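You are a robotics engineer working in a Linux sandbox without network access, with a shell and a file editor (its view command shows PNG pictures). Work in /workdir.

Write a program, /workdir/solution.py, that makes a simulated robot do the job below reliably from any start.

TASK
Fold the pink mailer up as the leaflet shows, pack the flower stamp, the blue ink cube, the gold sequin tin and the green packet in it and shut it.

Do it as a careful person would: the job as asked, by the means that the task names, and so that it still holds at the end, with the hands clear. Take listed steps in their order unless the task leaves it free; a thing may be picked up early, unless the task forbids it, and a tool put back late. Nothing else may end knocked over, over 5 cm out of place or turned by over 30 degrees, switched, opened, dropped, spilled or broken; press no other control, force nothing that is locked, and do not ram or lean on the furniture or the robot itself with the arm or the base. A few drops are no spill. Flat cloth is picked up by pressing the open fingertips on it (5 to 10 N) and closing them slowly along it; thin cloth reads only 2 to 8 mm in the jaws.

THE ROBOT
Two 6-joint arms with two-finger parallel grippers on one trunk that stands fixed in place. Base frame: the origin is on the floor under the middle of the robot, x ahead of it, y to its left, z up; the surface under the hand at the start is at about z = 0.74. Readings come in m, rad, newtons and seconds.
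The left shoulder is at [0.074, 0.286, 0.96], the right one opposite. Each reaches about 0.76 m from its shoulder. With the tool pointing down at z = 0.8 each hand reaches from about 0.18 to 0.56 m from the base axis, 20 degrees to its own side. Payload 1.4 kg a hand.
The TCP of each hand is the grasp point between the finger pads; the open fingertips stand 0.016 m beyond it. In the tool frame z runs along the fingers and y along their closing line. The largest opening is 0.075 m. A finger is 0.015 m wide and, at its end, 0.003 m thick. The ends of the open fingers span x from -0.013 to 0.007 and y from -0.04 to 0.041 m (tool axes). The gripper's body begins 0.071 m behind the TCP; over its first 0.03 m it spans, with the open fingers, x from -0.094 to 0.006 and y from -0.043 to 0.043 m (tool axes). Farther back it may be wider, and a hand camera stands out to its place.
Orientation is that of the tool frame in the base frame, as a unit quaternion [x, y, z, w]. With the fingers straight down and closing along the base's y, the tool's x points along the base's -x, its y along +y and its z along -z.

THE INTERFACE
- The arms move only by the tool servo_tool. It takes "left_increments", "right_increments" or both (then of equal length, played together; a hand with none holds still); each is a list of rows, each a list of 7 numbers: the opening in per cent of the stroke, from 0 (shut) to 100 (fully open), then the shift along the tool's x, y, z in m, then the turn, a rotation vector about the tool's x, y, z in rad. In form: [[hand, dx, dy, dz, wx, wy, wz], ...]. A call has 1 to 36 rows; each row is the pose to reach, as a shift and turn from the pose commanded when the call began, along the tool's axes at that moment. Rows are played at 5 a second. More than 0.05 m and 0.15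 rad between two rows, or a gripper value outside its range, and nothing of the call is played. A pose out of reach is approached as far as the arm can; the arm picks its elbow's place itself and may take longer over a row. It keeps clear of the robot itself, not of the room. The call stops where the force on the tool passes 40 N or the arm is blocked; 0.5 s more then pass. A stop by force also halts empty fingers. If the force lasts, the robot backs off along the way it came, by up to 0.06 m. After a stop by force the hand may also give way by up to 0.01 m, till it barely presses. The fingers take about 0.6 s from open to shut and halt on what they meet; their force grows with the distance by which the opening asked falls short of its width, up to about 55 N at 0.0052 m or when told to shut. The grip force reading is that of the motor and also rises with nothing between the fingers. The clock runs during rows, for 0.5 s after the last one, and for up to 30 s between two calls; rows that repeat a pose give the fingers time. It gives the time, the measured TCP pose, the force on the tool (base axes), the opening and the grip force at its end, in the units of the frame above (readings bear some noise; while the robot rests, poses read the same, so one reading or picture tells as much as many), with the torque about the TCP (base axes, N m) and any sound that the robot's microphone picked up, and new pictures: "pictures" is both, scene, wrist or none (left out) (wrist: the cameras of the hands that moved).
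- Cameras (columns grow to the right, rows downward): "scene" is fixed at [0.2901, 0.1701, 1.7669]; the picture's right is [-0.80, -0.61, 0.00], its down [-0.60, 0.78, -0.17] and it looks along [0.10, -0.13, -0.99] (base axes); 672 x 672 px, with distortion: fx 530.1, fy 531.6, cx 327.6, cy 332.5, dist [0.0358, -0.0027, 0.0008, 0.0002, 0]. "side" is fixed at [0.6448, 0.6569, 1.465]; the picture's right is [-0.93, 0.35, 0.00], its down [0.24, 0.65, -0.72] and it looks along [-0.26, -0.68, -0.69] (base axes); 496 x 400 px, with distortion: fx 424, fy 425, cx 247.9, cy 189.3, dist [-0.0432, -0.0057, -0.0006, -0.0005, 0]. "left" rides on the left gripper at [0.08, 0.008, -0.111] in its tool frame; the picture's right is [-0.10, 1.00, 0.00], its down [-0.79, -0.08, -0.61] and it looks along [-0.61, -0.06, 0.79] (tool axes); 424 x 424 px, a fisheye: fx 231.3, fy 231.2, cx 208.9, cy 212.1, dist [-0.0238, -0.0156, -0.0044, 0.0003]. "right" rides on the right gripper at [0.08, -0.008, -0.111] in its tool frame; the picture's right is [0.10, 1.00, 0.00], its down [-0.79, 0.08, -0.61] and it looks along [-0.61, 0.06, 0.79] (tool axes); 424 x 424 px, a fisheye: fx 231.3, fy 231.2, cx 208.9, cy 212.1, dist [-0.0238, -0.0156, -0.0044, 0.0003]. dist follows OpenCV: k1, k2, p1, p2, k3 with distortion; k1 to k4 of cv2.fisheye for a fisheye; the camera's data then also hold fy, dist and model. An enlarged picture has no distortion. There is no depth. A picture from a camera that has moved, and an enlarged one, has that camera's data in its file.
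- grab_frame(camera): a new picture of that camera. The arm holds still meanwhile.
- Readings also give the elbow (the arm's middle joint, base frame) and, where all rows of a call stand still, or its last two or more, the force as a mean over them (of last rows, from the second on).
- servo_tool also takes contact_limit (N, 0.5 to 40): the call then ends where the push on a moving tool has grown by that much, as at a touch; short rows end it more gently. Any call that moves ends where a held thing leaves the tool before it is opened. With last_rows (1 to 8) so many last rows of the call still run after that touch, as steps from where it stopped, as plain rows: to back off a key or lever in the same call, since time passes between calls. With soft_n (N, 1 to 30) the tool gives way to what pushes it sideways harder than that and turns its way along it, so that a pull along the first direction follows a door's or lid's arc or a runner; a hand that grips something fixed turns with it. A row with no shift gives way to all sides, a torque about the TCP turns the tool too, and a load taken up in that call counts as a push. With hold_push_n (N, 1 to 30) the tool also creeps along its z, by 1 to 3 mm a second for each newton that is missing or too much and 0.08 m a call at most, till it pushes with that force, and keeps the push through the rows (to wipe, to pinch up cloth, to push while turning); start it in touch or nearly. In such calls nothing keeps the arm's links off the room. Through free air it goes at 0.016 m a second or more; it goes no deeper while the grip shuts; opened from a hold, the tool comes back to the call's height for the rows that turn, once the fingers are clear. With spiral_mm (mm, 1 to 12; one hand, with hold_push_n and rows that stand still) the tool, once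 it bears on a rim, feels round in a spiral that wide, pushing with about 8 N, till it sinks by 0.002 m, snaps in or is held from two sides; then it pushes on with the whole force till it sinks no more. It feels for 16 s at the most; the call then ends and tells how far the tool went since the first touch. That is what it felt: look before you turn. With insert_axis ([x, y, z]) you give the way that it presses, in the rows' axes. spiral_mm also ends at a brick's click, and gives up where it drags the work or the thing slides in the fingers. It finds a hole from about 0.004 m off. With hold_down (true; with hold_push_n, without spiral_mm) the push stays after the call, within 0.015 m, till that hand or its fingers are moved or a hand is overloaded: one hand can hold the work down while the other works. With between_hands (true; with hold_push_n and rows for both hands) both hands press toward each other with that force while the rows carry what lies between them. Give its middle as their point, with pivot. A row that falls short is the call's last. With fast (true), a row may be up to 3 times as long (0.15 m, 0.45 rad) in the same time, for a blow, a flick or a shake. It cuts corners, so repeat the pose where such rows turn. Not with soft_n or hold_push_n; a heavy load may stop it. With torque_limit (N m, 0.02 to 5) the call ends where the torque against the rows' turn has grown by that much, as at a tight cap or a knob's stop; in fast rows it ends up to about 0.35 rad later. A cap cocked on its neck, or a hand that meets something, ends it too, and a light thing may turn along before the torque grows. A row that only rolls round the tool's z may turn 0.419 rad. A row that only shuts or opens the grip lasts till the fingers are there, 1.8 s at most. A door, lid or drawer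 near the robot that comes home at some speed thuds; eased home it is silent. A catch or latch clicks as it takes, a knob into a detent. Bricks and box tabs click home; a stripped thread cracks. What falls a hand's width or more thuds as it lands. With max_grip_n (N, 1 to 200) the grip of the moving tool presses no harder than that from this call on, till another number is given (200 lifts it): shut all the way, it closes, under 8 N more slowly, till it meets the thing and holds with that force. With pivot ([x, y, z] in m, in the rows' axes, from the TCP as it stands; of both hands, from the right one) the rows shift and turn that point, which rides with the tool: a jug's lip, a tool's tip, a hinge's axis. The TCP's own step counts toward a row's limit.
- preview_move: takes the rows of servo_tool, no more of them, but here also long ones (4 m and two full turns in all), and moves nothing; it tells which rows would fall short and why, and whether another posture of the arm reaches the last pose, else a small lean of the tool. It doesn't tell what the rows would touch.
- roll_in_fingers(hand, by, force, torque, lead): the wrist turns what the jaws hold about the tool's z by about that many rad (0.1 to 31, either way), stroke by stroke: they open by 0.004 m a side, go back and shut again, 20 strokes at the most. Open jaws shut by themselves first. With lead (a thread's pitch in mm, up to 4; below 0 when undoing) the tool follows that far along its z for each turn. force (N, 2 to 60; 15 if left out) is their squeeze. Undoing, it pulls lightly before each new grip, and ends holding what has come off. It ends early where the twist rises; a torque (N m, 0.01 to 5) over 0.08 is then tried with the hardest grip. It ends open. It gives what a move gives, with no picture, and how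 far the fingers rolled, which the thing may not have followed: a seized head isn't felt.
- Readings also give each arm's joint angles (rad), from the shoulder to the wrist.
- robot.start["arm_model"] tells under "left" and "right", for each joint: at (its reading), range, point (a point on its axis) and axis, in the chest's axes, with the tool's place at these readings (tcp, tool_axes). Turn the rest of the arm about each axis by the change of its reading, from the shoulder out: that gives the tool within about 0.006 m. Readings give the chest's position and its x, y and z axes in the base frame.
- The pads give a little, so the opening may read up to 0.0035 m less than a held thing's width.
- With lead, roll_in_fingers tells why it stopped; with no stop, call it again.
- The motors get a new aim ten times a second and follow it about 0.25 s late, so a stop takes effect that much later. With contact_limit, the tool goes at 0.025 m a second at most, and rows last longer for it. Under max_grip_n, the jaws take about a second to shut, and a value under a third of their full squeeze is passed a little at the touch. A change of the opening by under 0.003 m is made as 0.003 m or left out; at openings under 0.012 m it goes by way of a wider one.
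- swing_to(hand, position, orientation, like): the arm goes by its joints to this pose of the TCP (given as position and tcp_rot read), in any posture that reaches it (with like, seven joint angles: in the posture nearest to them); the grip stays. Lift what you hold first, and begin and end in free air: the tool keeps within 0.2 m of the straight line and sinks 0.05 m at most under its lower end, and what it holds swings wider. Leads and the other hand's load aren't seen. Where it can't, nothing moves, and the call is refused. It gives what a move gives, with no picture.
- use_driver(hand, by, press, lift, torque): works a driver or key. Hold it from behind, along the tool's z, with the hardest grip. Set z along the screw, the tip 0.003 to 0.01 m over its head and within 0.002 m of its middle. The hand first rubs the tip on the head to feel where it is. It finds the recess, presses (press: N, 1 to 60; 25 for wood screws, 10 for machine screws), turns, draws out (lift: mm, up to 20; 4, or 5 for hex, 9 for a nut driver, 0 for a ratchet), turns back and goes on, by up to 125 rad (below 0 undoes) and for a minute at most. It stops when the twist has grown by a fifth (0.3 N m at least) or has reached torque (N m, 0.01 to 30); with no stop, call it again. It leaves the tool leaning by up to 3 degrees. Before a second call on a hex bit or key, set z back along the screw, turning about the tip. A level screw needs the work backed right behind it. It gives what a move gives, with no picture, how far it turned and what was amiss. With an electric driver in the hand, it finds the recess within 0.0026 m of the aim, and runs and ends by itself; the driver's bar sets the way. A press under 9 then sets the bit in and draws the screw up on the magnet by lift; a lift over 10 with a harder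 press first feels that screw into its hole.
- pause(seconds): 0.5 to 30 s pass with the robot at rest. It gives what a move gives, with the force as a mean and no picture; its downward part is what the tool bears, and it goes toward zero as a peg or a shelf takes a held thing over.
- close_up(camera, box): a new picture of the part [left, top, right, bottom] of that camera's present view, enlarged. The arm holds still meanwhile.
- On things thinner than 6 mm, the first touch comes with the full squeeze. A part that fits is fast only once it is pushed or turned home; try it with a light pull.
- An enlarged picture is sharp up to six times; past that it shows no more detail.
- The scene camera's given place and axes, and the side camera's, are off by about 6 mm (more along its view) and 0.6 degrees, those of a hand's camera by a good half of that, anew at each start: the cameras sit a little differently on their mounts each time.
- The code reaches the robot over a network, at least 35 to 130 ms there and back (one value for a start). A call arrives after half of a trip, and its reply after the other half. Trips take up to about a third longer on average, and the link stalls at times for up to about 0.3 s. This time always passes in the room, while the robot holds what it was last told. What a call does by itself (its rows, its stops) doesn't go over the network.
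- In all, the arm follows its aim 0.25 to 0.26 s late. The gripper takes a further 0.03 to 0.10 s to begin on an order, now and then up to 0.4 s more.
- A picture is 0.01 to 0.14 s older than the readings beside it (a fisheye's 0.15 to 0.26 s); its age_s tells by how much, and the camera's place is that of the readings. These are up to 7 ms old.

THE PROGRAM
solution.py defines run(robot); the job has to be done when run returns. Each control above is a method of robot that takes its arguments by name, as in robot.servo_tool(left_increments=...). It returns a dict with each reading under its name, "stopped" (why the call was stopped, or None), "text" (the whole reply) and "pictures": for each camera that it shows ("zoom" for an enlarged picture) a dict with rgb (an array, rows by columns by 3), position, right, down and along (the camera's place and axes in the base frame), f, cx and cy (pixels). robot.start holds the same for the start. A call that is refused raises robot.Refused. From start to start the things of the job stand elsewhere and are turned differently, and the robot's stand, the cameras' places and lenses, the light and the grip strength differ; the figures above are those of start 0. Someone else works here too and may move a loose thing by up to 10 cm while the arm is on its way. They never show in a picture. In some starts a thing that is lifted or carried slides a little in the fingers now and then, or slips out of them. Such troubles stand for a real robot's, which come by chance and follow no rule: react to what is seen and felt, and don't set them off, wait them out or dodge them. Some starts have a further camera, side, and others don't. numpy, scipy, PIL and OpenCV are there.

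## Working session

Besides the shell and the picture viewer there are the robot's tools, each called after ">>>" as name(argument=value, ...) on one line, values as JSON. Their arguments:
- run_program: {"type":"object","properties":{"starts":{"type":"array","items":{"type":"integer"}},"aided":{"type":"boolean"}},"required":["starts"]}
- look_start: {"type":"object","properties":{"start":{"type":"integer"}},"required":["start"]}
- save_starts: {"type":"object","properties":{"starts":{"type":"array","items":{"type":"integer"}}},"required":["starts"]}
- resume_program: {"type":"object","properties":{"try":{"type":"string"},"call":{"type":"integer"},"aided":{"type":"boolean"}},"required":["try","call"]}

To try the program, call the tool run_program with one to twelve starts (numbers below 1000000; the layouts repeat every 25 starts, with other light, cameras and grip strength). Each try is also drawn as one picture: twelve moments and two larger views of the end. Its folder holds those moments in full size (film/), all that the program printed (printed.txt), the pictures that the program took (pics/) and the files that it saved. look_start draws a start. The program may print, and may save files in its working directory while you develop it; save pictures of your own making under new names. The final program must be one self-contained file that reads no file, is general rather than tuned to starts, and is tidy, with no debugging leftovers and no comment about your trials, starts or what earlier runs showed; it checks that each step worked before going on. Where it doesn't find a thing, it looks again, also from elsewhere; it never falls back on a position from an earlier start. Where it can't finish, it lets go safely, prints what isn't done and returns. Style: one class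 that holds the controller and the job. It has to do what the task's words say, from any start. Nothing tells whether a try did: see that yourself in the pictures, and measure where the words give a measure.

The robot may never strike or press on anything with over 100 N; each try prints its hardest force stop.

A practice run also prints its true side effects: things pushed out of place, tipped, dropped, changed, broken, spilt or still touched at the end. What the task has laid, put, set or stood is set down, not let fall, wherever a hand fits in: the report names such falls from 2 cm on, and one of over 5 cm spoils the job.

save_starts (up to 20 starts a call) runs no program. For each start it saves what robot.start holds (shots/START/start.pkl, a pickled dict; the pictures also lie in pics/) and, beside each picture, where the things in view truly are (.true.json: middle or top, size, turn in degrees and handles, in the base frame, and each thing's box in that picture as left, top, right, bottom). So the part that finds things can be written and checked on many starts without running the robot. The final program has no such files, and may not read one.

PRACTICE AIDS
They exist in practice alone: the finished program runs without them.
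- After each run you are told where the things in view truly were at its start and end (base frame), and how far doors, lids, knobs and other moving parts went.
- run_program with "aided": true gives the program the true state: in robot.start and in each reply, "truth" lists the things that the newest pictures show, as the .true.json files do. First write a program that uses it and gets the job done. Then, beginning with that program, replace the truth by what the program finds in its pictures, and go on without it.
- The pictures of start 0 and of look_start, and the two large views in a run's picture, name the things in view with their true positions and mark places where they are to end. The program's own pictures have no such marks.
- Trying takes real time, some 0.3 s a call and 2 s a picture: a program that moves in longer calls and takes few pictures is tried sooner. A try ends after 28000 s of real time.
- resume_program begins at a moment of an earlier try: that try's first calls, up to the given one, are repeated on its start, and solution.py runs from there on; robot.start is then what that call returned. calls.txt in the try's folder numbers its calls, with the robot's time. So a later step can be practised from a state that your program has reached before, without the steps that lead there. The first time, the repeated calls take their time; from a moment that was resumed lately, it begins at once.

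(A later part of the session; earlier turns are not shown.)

```bash
cd /workdir && wc -l src/* && cat src/a_base.py src/b_control.py
```

```text
  378 src/a_base.py
  104 src/a_goods.py
  205 src/b_control.py
  226 src/c_vision.py
  520 src/d_fold.py
  215 src/e_pack.py
  184 src/f_shut.py
 1832 total
"""Folds the pink mailer up, packs the four goods in it and shuts it.

Lengths are in mm, forces in N and angles in degrees (joints and the state
estimate are in radians). The mailer's frame has its origin on the table under
the middle of its base, x toward the lid and y to the left. Waypoints in that
frame are written for the left hand and are mirrored for the right one.
"""
import itertools
import re
from types import SimpleNamespace

import cv2
import numpy as np
from scipy.spatial.transform import Rotation

TABLE = 740.0
X, Y, Z = np.eye(3)
NONE = np.zeros(3)
DOWN = np.diag([-1.0, 1.0, -1.0])
HANDS = ("left", "right")
OTHER = {"left": "right", "right": "left"}
MIRROR = {"left": np.eye(3), "right": np.diag([1.0, -1.0, 1.0])}


# ---------------------------------------------------------------- geometry

def vec(*values):
    return np.array(values, float)


def rotation(vector):
    return cv2.Rodrigues(np.asarray(vector, float))[0]


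def rotvec(matrix):
    return Rotation.from_matrix(matrix).as_rotvec()


def Rx(angle):
    return rotation(X * np.radians(angle))


def Ry(angle):
    return rotation(Y * np.radians(angle))


def Rz(angle):
    return rotation(Z * np.radians(angle))


def bearing(vector):
    return np.degrees(np.arctan2(vector[1], vector[0]))


def wrapped(angle):
    return (angle + 180) % 360 - 180


def sweep(first, last, pitch):
    """Values from first to last, no more than pitch apart."""
    return np.linspace(first, last, int(np.ceil(abs(last - first) / pitch)) + 1)


def arc(hinge, flat, angle, radius, behind=0.0):
    """A point on, or behind, a flap that lay along flat and has risen by angle."""
    c, s = np.cos(np.radians(angle)), np.sin(np.radians(angle))
    return hinge + radius * (flat * c + Z * s) + behind * (flat * s - Z * c)


def at(tip=None, turn=None, gap=None, push=None):
    """A waypoint: place, turn from fingers-down, opening and force. None keeps the last."""
    return tuple(None if part is None else np.asarray(part, float) for part in (tip, turn, gap, push))


def table_pose(x, y, heading):
    return vec(x, y, TABLE), Rz(heading)


# -------------------------------------------------------------- the mailer

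def blank_panels():
    """Each panel of the die-cut blank with its parent, hinge and outline."""
    def flipped(points):
        return [(x, -y) for x, y in points][::-1]

    notch = [(-124.3 + 11 * np.cos(a), 11 * np.sin(a)) for a in np.radians(sweep(90, -90, 30))]
    corner = [(277.5 + 22 * np.sin(a), 60.2 + 22 * np.cos(a)) for a in np.radians(sweep(90, 0, 22.5))]
    halves = {
        "base": (None, 0.0, 1, [(61.5, 98.2), (-61.5, 98.2)]),
        "front": ("base", -61.5, 1, [(-61.5, 94.8), (-124.3, 94.8)] + notch[:4]),
        "back": ("base", 61.5, -1, [(124.7, 94.8), (61.5, 94.8)]),
        "lid": ("back", 124.7, -1, [(243.8, 87.4), (124.7, 87.4)]),
        "tuck": ("lid", 243.8, -1, corner[::-1] + [(243.8, 82.2)]),
    }
    sides = {
        "front_ear": ("front", [(-122, 94.8), (-64.3, 94.8), (-64.3, 148), (-68, 152), (-106, 152), (-120, 127)]),
        "back_ear": ("back", [(64.3, 94.8), (122, 94.8), (120, 127), (106, 152), (68, 152), (64.3, 148)]),
        "outer": ("base", [(-61.5, 98.2), (61.5, 98.2), (62.8, 105), (62.8, 161.3), (-62.8, 161.3), (-62.8, 105)]),
        "top": ("outer", [(-58.7, 161.3), (58.7, 161.3), (58.4, 168.1), (-58.4, 168.1)]),
        "inner": ("top", [(-58.4, 168.1), (58.4, 168.1), (55.8, 228.5), (44.5, 228.5), (42.5, 231.5), (22.5, 231.5),
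                          (20.5, 228.5), (-20.5, 228.5), (-22.5, 231.5), (-42.5, 231.5), (-44.5, 228.5),
                          (-55.8, 228.5)]),
        "wing": ("lid", [(127, 87.4), (236, 87.4), (217.5, 140.5), (177, 140.5), (163, 132.5), (151, 124),
                         (139, 112.5), (132, 104), (128, 96)]),
    }
    panels = {name: panel(parent, vec(x, 0, 1.5), sign * Y, half + flipped(half))
              for name, (parent, x, sign, half) in halves.items()}
    for hand, sign in zip(HANDS, (1, -1)):
        for name, (parent, points) in sides.items():
            panels[f"{hand}_{name}"] = panel(f"{hand}_{parent}" if parent in sides else parent,
                                             vec(0, sign * points[0][1], 1.5), sign * X,
                                             points if sign > 0 else flipped(points))
    return panels


def panel(parent, hinge, axis, points):
    """A panel, with points along its rim and the outward direction at each."""
    corners = np.c_[np.array(points, float), np.full(len(points), 1.5)]
    rim, outward, outline = [], [], []
    for a, b in zip(corners, np.roll(corners, -1, 0)):
        length = np.linalg.norm(b - a)
        if length > 0.1:
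            count = max(1, round(length / 4))
            rim += [a + (b - a) * (i + 0.5) / count for i in range(count)]
            outward += [np.cross(b - a, Z) / length] * count
            outline += [a + (b - a) * t for t in sweep(0, 1, 15 / length)[:-1]]
    return SimpleNamespace(parent=parent, hinge=hinge, axis=axis, rim=np.array(rim),
                           outward=np.array(outward), outline=np.array(outline))


PANELS = blank_panels()
HINGES = list(PANELS)[1:]
SLOTS = [panel(None, NONE, X, [(x - 12.5, y - 2.2), (x - 12.5, y + 2.2), (x + 12.5, y + 2.2), (x + 12.5, y - 2.2)])
         for x in (-32.5, 32.5) for y in (-91.4, 91.4)]
FRONT_HINGE, BACK_HINGE = PANELS["front"].hinge, PANELS["back"].hinge
SIDE_HINGE, WING_HINGE = PANELS["left_outer"].hinge, PANELS["left_wing"].hinge


def hangs_on(name, hinge):
    return name is not None and (name == hinge or hangs_on(PANELS[name].parent, hinge))


def panel_pose(name, **angles):
    """The turn and shift that take a panel from the flat blank to its folded place."""
    flap = PANELS[name]
    if flap.parent is None:
        return np.eye(3), NONE
    turn, shift = panel_pose(flap.parent, **angles)
    fold = rotation(flap.axis * np.radians(angles.get(name, 0.0)))
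    return turn @ fold, turn @ (flap.hinge - fold @ flap.hinge) + shift


def on_panel(name, point, **angles):
    turn, shift = panel_pose(name, **angles)
    return turn @ point + shift


def on_lid(lid, above=0.0):
    return on_panel("lid", vec(208.8, -5, -above), back=90.5, lid=lid)


def on_tuck(lid, tuck, radius, above=0.0):
    return on_panel("tuck", vec(243.8 + radius, -5, -above), back=90.5, lid=lid, tuck=tuck)


def span(near, far, push):
    """The waypoint with a fingertip at each of two points of the lid."""
    across = far - near
    return at((near + far) / 2, Ry(-bearing(across[::2])) @ Rz(-90) @ Ry(-35), np.linalg.norm(across), push)


def pressing(lid, force, above=0.0):
    return span(on_lid(lid, above) - Ry(-8) @ X * 66, on_lid(lid, above), -force * Z)


def crease_torque(angle, rest):
    """What it takes, in N mm, to bend a crease of the lid from its rest to an angle."""
    return 2.7 * min(angle - rest + 18, 0.45 * angle + 25)


# ---------------------------------------------------------------- the arms

FULL_GAP = 75.0
TIP, HEEL, PAD = vec(0, 0, 16), vec(6, 0, 16), vec(-5, 0, 2)
JOINT_STIFFNESS = vec(180, 280, 110, 11.5, 14, 9) * 1000
LINK_MASSES = vec(1.5, 1.0, 0.45, 0.4, 0.7)
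MOVING_JOINTS = [0, 1, 3, 4, 5, 6]


def arm_chain(model, chest):
    def joints(key):
        return np.array(model[key], float)[MOVING_JOINTS]

    axes = joints("axis")
    return SimpleNamespace(at=joints("at"), range=joints("range"), points=1000 * (joints("point") + chest),
                           axes=axes / np.linalg.norm(axes, axis=1)[:, None],
                           tcp=1000 * (np.array(model["tcp"]) + chest),
                           turn=Rotation.from_matrix(np.array(model["tool_axes"]).T).as_matrix())


def forward(chain, joints):
    """The tool's place and turn, and a point and the axis of each joint."""
    turn, shift, points, axes = np.eye(3), NONE, [], []
    for point, axis, change in zip(chain.points, chain.axes, joints - chain.at):
        points.append(turn @ point + shift)
        axes.append(turn @ axis)
        step = rotation(axis * change)
        shift = shift + turn @ (point - step @ point)
        turn = turn @ step
    return turn @ chain.tcp + shift, turn @ chain.turn, np.array(points), np.array(axes)


def inverse(chain, place, turn, joints, sag, spot):
    """Joints that bring a spot of the tool to a pose, and what is missed. The turn gives way first."""
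    low, high = chain.range[:, 0] + 0.03, chain.range[:, 1] - 0.03
    low[2] = 0.55
    low, high = low + sag, high + sag
    for weight in (200.0, 15.0):
        for _ in range(25):
            tcp, now, points, axes = forward(chain, joints)
            here = tcp + now @ spot
            error = np.r_[place - here, weight * cv2.Rodrigues(turn @ now.T)[0].ravel()]
            if np.linalg.norm(error) < 0.1:
                return joints, 0.0, 0.0
            jacobian = np.c_[np.cross(axes, here - points), weight * axes].T
            free, damping = np.ones(6, bool), 2.5e-4 * weight ** 2 + error @ error
            for _ in range(3):
                used = jacobian * free
                change = np.linalg.solve(used.T @ used + damping * np.eye(6), used.T @ error)
                stuck = ((joints <= low) & (change < 0)) | ((joints >= high) & (change > 0))
                if not (stuck & free).any():
                    break
                free &= ~stuck
            joints = np.clip(joints + change * min(1, 0.3 / (abs(change).max() + 1e-12)), low, high)
            if abs(change).max() < 1e-3:
                break
    return joints, np.linalg.norm(error[:3]), np.degrees(np.linalg.norm(error[3:]) / weight)


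def weight_torques(chain, joints):
    """What the arm's own weight asks of joints two to five, in N m."""
    tcp, turn, points, axes = forward(chain, joints)
    middles = np.vstack([(points[1:4] + points[2:5]) / 2, points[4], tcp + turn @ vec(-44, 0, -90)])
    levers = [LINK_MASSES[j - 1:] @ (middles[j - 1:] - points[j]) for j in range(1, 5)]
    return -0.00981 * np.cross(axes[1:5], levers)[:, 2]


def pad_corner(turn, side, gap):
    """The lowest corner of the fingertip that stands on the given side."""
    tool = turn @ DOWN
    return vec(6 if tool[2, 0] < 0 else -4.9, np.sign(tool[:, 1] @ side) * gap / 2, 16)


# ------------------------------------------------------------ the estimate

# Per arm: shift and turn of its mount, joint offsets, sag, shift and turn of its camera.
ARM_STATE = {"left": 0, "right": 21}
SCENE_STATE, BOX_STATE = 42, 48
HINGE_STATE = {name: 54 + i for i, name in enumerate(HINGES)}
STATE_SIZE = 54 + len(HINGES)


def first_estimate():
    state = np.zeros(STATE_SIZE)
    for first in ARM_STATE.values():
        state[first + 11:first + 15] = 0.0005, 0.0018, 0.008, 0.012
    state[BOX_STATE + 2] = TABLE
    arm = np.r_[8, 8, 4, np.radians([0.3, 0.6, 1, 1, 1, 2.5, 2.5, 2.5]), 0.001, 0.0015, 0.005, 0.008,
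                4, 4, 4, np.radians([0.3] * 3)]
    spread = np.r_[arm, arm, 6, 6, 9, np.radians([0.6] * 3), 100, 100, 0.1, 1e-4, 1e-4, 0.3, [1e-3] * len(HINGES)]
    return state, np.diag(spread ** 2)


def robust_step(jacobian, misses, weight, scale, prior, pull):
    """One Gauss-Newton step with Cauchy weights; gives the step and the information after it."""
    step = np.zeros(jacobian.shape[1])
    for _ in range(5):
        weights = weight / (scale ** 2 + (misses - jacobian @ step) ** 2)
        information = jacobian.T @ (jacobian * weights[:, None]) + prior
        step = np.linalg.solve(information, jacobian.T @ (weights * misses) - prior @ pull)
    return step, information


# ---------------------------------------------------------------- pictures

def project(view, points):
    x, y, z = ((np.reshape(points, (-1, 3)) - view["place"]) @ view["axes"]).T
    dist = view.get("dist")
    if view.get("model") == "fisheye":
        radius = np.hypot(x, y) + 1e-12
        angle = np.minimum(np.arctan2(radius, z), 1.35)
        scale = angle * np.polyval([*dist[::-1], 1], angle ** 2) / radius
        x, y = x * scale, y * scale
    else:
        x, y = x / np.maximum(z, 5), y / np.maximum(z, 5)
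        if dist is not None:
            r2 = x * x + y * y
            scale = np.polyval([dist[4], dist[1], dist[0], 1], r2)
            x, y = (x * scale + 2 * dist[2] * x * y + dist[3] * (r2 + 2 * x * x),
                    y * scale + 2 * dist[3] * x * y + dist[2] * (r2 + 2 * y * y))
    return np.c_[view["f"] * x + view["cx"], view.get("fy", view["f"]) * y + view["cy"]]


def sample(image, pixels, outside=np.nan):
    pixels = pixels.astype(np.float32)
    return cv2.remap(image, pixels[..., 0], pixels[..., 1], cv2.INTER_LINEAR, borderValue=outside)


def from_above(view, image, xs, ys, height, outside=0.0):
    """An image laid out on a level grid, rows along x and columns along y."""
    grid = np.stack(np.meshgrid(xs, ys, [height], indexing="ij"), -1)
    return sample(image, project(view, grid).reshape(len(xs), len(ys), 2), outside)


def fill(mask, pixels, value=1):
    cv2.fillPoly(mask, [np.round(np.clip(pixels, -3e3, 3e3) * 8).astype(np.int32)], value, cv2.LINE_8, 3)


def image_normals(view, points, along):
    """The pixels of points on an edge, and the edge's normal there."""
    pixels = project(view, points)
    tangent = project(view, points + along) - pixels
    return pixels, tangent[:, ::-1] * vec(1, -1) / (np.linalg.norm(tangent, axis=1)[:, None] + 1e-9)


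def finger_edges(gap):
    """Points on the outline of the fingertips, the way each edge runs, and which finger it is of."""
    edges = [((6, 0, 16), (-4.9, 0, 16), 4), ((-4.9, 0, 16), (-16, 0, 4), 8), ((-16, 0, 4), (-26.6, 0, -13), 12),
             ((6, 2.9, 16), (6, 0, 16), 3), ((6, 7.66, -10.9), (6, 2.9, 16), 12),
             ((6, 15.6, -30), (6, 7.66, -10.9), 12)]
    points = np.vstack([a + np.outer(np.linspace(0.15, 0.85, n), np.subtract(b, a)) for a, b, n in edges])
    along = np.vstack([np.tile(np.subtract(b, a) / 100, (n, 1)) for a, b, n in edges])
    points, flip = points + Y * gap / 2, MIRROR["right"]
    return np.r_[points, points @ flip], np.r_[along, along @ flip], np.repeat([1, -1], len(points))


def silhouette(view, poses):
    """The mask of the posed panels in a view."""
    mask = np.zeros(view["pink"].shape, np.uint8)
    for name, (turn, shift) in poses.items():
        outline = PANELS[name].outline @ turn.T + shift
        for face in (-1.5, 0, 1.5):
            fill(mask, project(view, outline + face * turn[:, 2]))
        if name == "base":
            for slot in SLOTS:
                fill(mask, project(view, slot.outline @ turn.T + shift), 0)
    return mask


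def silhouette_edges(view, poses):
    """Rim points that stand against the background: place, pixel, outward normal and panel."""
    parts = []
    for name, flap in [*PANELS.items(), *(("base", slot) for slot in SLOTS)]:
        turn, shift = poses[name]
        rim, outward, face = flap.rim @ turn.T + shift, flap.outward @ turn.T, 1.5 * turn[:, 2]
        middle, normals = image_normals(view, rim, np.cross(turn[:, 2], outward))
        normals *= np.where(((project(view, rim + outward) - middle) * normals).sum(1) < 0, -1, 1)[:, None]
        rim = rim + np.where(((project(view, rim + face) - middle) * normals).sum(1) < 0, -1, 1)[:, None] * face
        parts.append((rim, project(view, rim), normals, np.full(len(rim), name)))
    rim, pixels, normals, names = map(np.concatenate, zip(*parts))
    rays = rim - view["place"]
    beside = sample(silhouette(view, poses).astype(np.float32), pixels[:, None] + vec(1.8, 2.8)[:, None] * normals[:, None])
    keep = (rays @ view["axes"][:, 2] > 0.45 * np.linalg.norm(rays, axis=1)) & (beside.max(1) < 0.5)
    return rim[keep], pixels[keep], normals[keep], names[keep]


def pink_edges(view, pixels, normals, reach):
    """How far along each normal the pink ends, and whether it was seen to end against no hand."""
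    offsets = np.arange(-reach - 2, reach + 2.01, 0.5)
    grid = pixels[:, None] + offsets[:, None] * normals[:, None]
    pink, light = sample(view["pink"], grid), sample(view["light"], grid)
    drop = np.nan_to_num(pink[:, :-4] - pink[:, 4:])
    drop[light[:, 4:] < 0.4 * light[:, :-4]] = 0
    offsets = offsets[2:-2]
    best = np.clip((drop * np.exp(-0.5 * (offsets / reach / 1.5) ** 2)).argmax(1), 1, len(offsets) - 2)
    before, peak, after = (drop[np.arange(len(best)), best + k] for k in (-1, 0, 1))
    fraction = np.clip(0.5 * (before - after) / np.minimum(before - 2 * peak + after, -1e-9), -1, 1)
    return offsets[best] + 0.5 * fraction, peak > 0.05


class Packer:
    """Drives the two arms, keeps an estimate of them and of the mailer, and does the job."""

    def __init__(self, robot):
        self.robot = robot
        self.reading = dict(robot.start)
        chest = np.array(robot.start["chest position"])
        self.chains = {hand: arm_chain(robot.start["arm_model"][hand], chest) for hand in HANDS}
        self.state, self.covariance = first_estimate()
        self.joints, self.sent, self.pushes, self.astray = {}, {}, {}, set()
        self.gaps = {hand: FULL_GAP for hand in HANDS}
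        self.spots = {hand: TIP for hand in HANDS}
        self.lose_command()
        self.clicks, self.swaying = 0, False
        self.locked = set()
        self.room = None
        self.places = {}
        self.goods = {}
        self.set_in = set()

    # ------------------------------------------------------------ readings

    def call(self, name, **arguments):
        try:
            reply = getattr(self.robot, name)(**arguments)
        except self.robot.Refused as refusal:
            raise RuntimeError(f"{name} was refused: {refusal}") from refusal
        self.reading.update(reply)
        self.clicks += str(reply.get("heard")).count("click")
        self.swaying = name in ("servo_tool", "swing_to")
        return reply

    def read_joints(self, hand):
        return np.array(self.reading[f"{hand}_joint angles"], float)[MOVING_JOINTS]

    def read_pose(self, hand):
        return (1000 * np.array(self.reading[f"{hand}_position"]),
                Rotation.from_quat(self.reading[f"{hand}_tcp_rot"]).as_matrix())

    def gap(self, hand):
        return 1000 * self.reading[f"{hand}_finger_gap"]

    def borne(self, hand):
        """The upward force on a hand."""
        return self.reading[f"{hand}_contact_force"][2]

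    # ----------------------------------------- where the hands truly stand

    def sag(self, hand, torques, state):
        arm = state[ARM_STATE[hand]:]
        return np.r_[0, arm[6:11]] + np.r_[0, arm[11:15] * torques, 0]

    def tool_pose(self, hand, joints, state=None, torques=None):
        """The true pose of a tool whose motors read these joints."""
        state = self.state if state is None else state
        chain, arm = self.chains[hand], state[ARM_STATE[hand]:]
        torques = weight_torques(chain, joints) if torques is None else torques
        tcp, turn = forward(chain, joints + self.sag(hand, torques, state))[:2]
        mount = rotation(arm[3:6])
        return mount @ (tcp - chain.points[0]) + chain.points[0] + arm[:3], mount @ turn

    def solve(self, hand, place, turn, joints):
        """Motor angles that truly bring the hand's spot to a pose, and what is missed."""
        chain, arm = self.chains[hand], self.state[ARM_STATE[hand]:]
        back = rotation(arm[3:6]).T
        sag = self.sag(hand, weight_torques(chain, joints), self.state)
        place = back @ (place - chain.points[0] - arm[:3]) + chain.points[0]
        joints, short, askew = inverse(chain, place, back @ turn, joints + sag, sag, self.spots[hand])
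        return joints - self.sag(hand, weight_torques(chain, joints - sag), self.state), short, askew

    def aim(self, hand):
        tcp, turn = self.tool_pose(hand, self.joints[hand])
        return tcp + turn @ self.spots[hand], turn

    def spot(self, hand):
        tcp, turn = self.tool_pose(hand, self.read_joints(hand))
        return tcp + turn @ self.spots[hand], turn

    def use(self, hand, spot):
        """Names the point of the tool that the next waypoints are for."""
        self.spots[hand] = MIRROR[hand] @ spot

    def local(self, hand, point):
        origin, axes = self.box_pose()
        return (point - origin) @ axes @ MIRROR[hand]

    def in_base(self, hand, waypoint, pose=None):
        origin, axes = pose or self.box_pose()
        axes = axes @ MIRROR[hand]
        tip, turn, gap, push = waypoint
        return at(None if tip is None else origin + axes @ tip,
                  None if turn is None else axes @ turn @ MIRROR[hand] @ DOWN,
                  gap, None if push is None else axes @ push)

    def reaches(self, hand, place, turn, spare=15.0):
        """Whether a pose in the base frame is within easy reach, with the wrist clear of the trunk."""
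        outward = Rz(bearing(place - self.chains[hand].points[0])) @ X
        easy = vec(np.radians(bearing(outward)), 0.7, 1.6, 0.9, 1.57, 0.0)
        _, short, askew = self.solve(hand, place + spare * outward, turn, easy)
        return short < 1 and askew < 0.5 and (place - 190 * turn[:, 2])[0] > 205

    def posture(self, hand, tips, turns):
        """The first of some turns with which the hand reaches all the tips."""
        for turn in turns:
            if all(self.reaches(hand, *self.in_base(hand, at(tip, turn))[:2]) for tip in tips):
                return turn
        raise RuntimeError(f"the {hand} hand does not reach the mailer")

    # -------------------------------------------------------------- moving

    def lose_command(self):
        """Goes on from the readings where the commanded pose is not known."""
        for hand in HANDS:
            self.joints[hand], self.sent[hand] = self.read_joints(hand), self.read_pose(hand)
            self.pushes[hand] = NONE
            self.astray.add(hand)

    def regain_command(self, hand):
        """Makes the commanded pose known again. The hand must be in free air."""
        if hand in self.astray:
            tcp, turn = forward(self.chains[hand], self.joints[hand])[:2]
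            self.call("swing_to", hand=hand, position=(tcp / 1000).tolist(),
                      orientation=Rotation.from_matrix(turn).as_quat().tolist())
            self.sent[hand] = tcp, turn
            self.astray.discard(hand)

    def interpolate(self, ways, step, swing):
        """Cuts the hands' ways into rows; the hands pass their waypoints together."""
        now = {hand: (*self.aim(hand), self.gaps[hand], self.pushes[hand]) for hand in ways}
        rows = {hand: [] for hand in ways}
        for waypoints in itertools.zip_longest(*ways.values(), fillvalue=at()):
            goals = {hand: [old if new is None else new for old, new in zip(now[hand], waypoint)]
                     for hand, waypoint in zip(ways, waypoints)}
            changes = {hand: (goal[0] - now[hand][0], rotvec(now[hand][1].T @ goal[1]),
                              goal[2] - now[hand][2], goal[3] - now[hand][3]) for hand, goal in goals.items()}
            count = max(1, *(int(np.ceil(np.linalg.norm(part) / most - 1e-6)) for change in changes.values()
                             for part, most in zip(change, (step, np.radians(swing), FULL_GAP, 4.0))))
            for hand, (shift, twist, opening, force) in changes.items():
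                tip, turn, gap, push = now[hand]
                rows[hand] += [(tip + t * shift, turn @ rotation(t * twist), gap + t * opening, push + t * force)
                               for t in np.arange(1, count + 1) / count]
            now = goals
        return rows

    def commands(self, hand, rows):
        """The pose to command for each row: the soft joints are led by what its force takes."""
        chain, joints, poses = self.chains[hand], self.joints[hand], []
        for tip, turn, gap, push in rows:
            joints, short, askew = self.solve(hand, tip, turn, joints)
            if short > 4 or askew > 25:
                raise RuntimeError(f"a place is out of the {hand} hand's reach")
            tcp, tool, points, axes = forward(chain, joints)
            lead = np.cross(axes, tcp + tool @ self.spots[hand] - points) @ push / JOINT_STIFFNESS
            poses.append((*forward(chain, joints + lead)[:2], float(gap)))
        return poses, joints

    def play(self, poses, options):
        """Sends poses to the robot, with rows put in between where two lie far apart."""
        rows, last = {hand: [] for hand in poses}, dict(self.sent)
        for row in zip(*poses.values()):
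            changes = {hand: (tcp - last[hand][0], rotvec(last[hand][1].T @ turn), gap)
                       for hand, (tcp, turn, gap) in zip(poses, row)}
            count = 1 + max(int(max(np.linalg.norm(shift) / 49, np.linalg.norm(twist) / 0.148))
                            for shift, twist, _ in changes.values())
            for hand, (shift, twist, gap) in changes.items():
                tcp, turn = last[hand]
                rows[hand] += [(tcp + t * shift, turn @ rotation(t * twist), gap) for t in np.arange(1, count + 1) / count]
                last[hand] = rows[hand][-1][:2]
        for first in range(0, len(next(iter(rows.values()))), 36):
            increments = {}
            for hand in rows:
                origin, axes = self.sent[hand]
                increments[f"{hand}_increments"] = [
                    np.r_[np.clip(100 * gap / FULL_GAP, 0, 100), (tcp - origin) @ axes / 1000, rotvec(axes.T @ turn)].tolist()
                    for tcp, turn, gap in rows[hand][first:first + 36]]
            reply = self.call("servo_tool", **increments, **options)
            if reply["stopped"] and "left the tool" in reply["stopped"]:
                done = first + int(re.search(r"row (\d+)", reply["stopped"]).group(1)) - 1
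                self.astray.update(rows)
                self.sent.update({hand: self.read_pose(hand) for hand in rows})
                return self.play({hand: rows[hand][done:] for hand in rows}, options)
            if reply["stopped"] or "out of reach" in reply["text"]:
                self.lose_command()
                raise RuntimeError(reply["stopped"] or "a pose was out of reach")
            self.sent.update({hand: rows[hand][first:first + 36][-1][:2] for hand in rows})

    def travel(self, ways, step=25.0, swing=6.3, dwell=0, grip=None):
        """Moves hands through waypoints in the base frame."""
        rows = self.interpolate(ways, step, swing)
        plans = {hand: self.commands(hand, rows[hand]) for hand in rows}
        for hand in rows:
            self.joints[hand], self.gaps[hand], self.pushes[hand] = plans[hand][1], *rows[hand][-1][2:]
        self.play({hand: poses + poses[-1:] * dwell for hand, (poses, _) in plans.items()},
                  {} if grip is None else {"max_grip_n": grip})

    def together(self, ways, **options):
        self.travel({hand: [self.in_base(hand, waypoint) for waypoint in way] for hand, way in ways.items()}, **options)

    def go(self, hand, *way, **options):
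        self.together({hand: way}, **options)

    def wait(self, seconds):
        self.call("pause", seconds=seconds)
```

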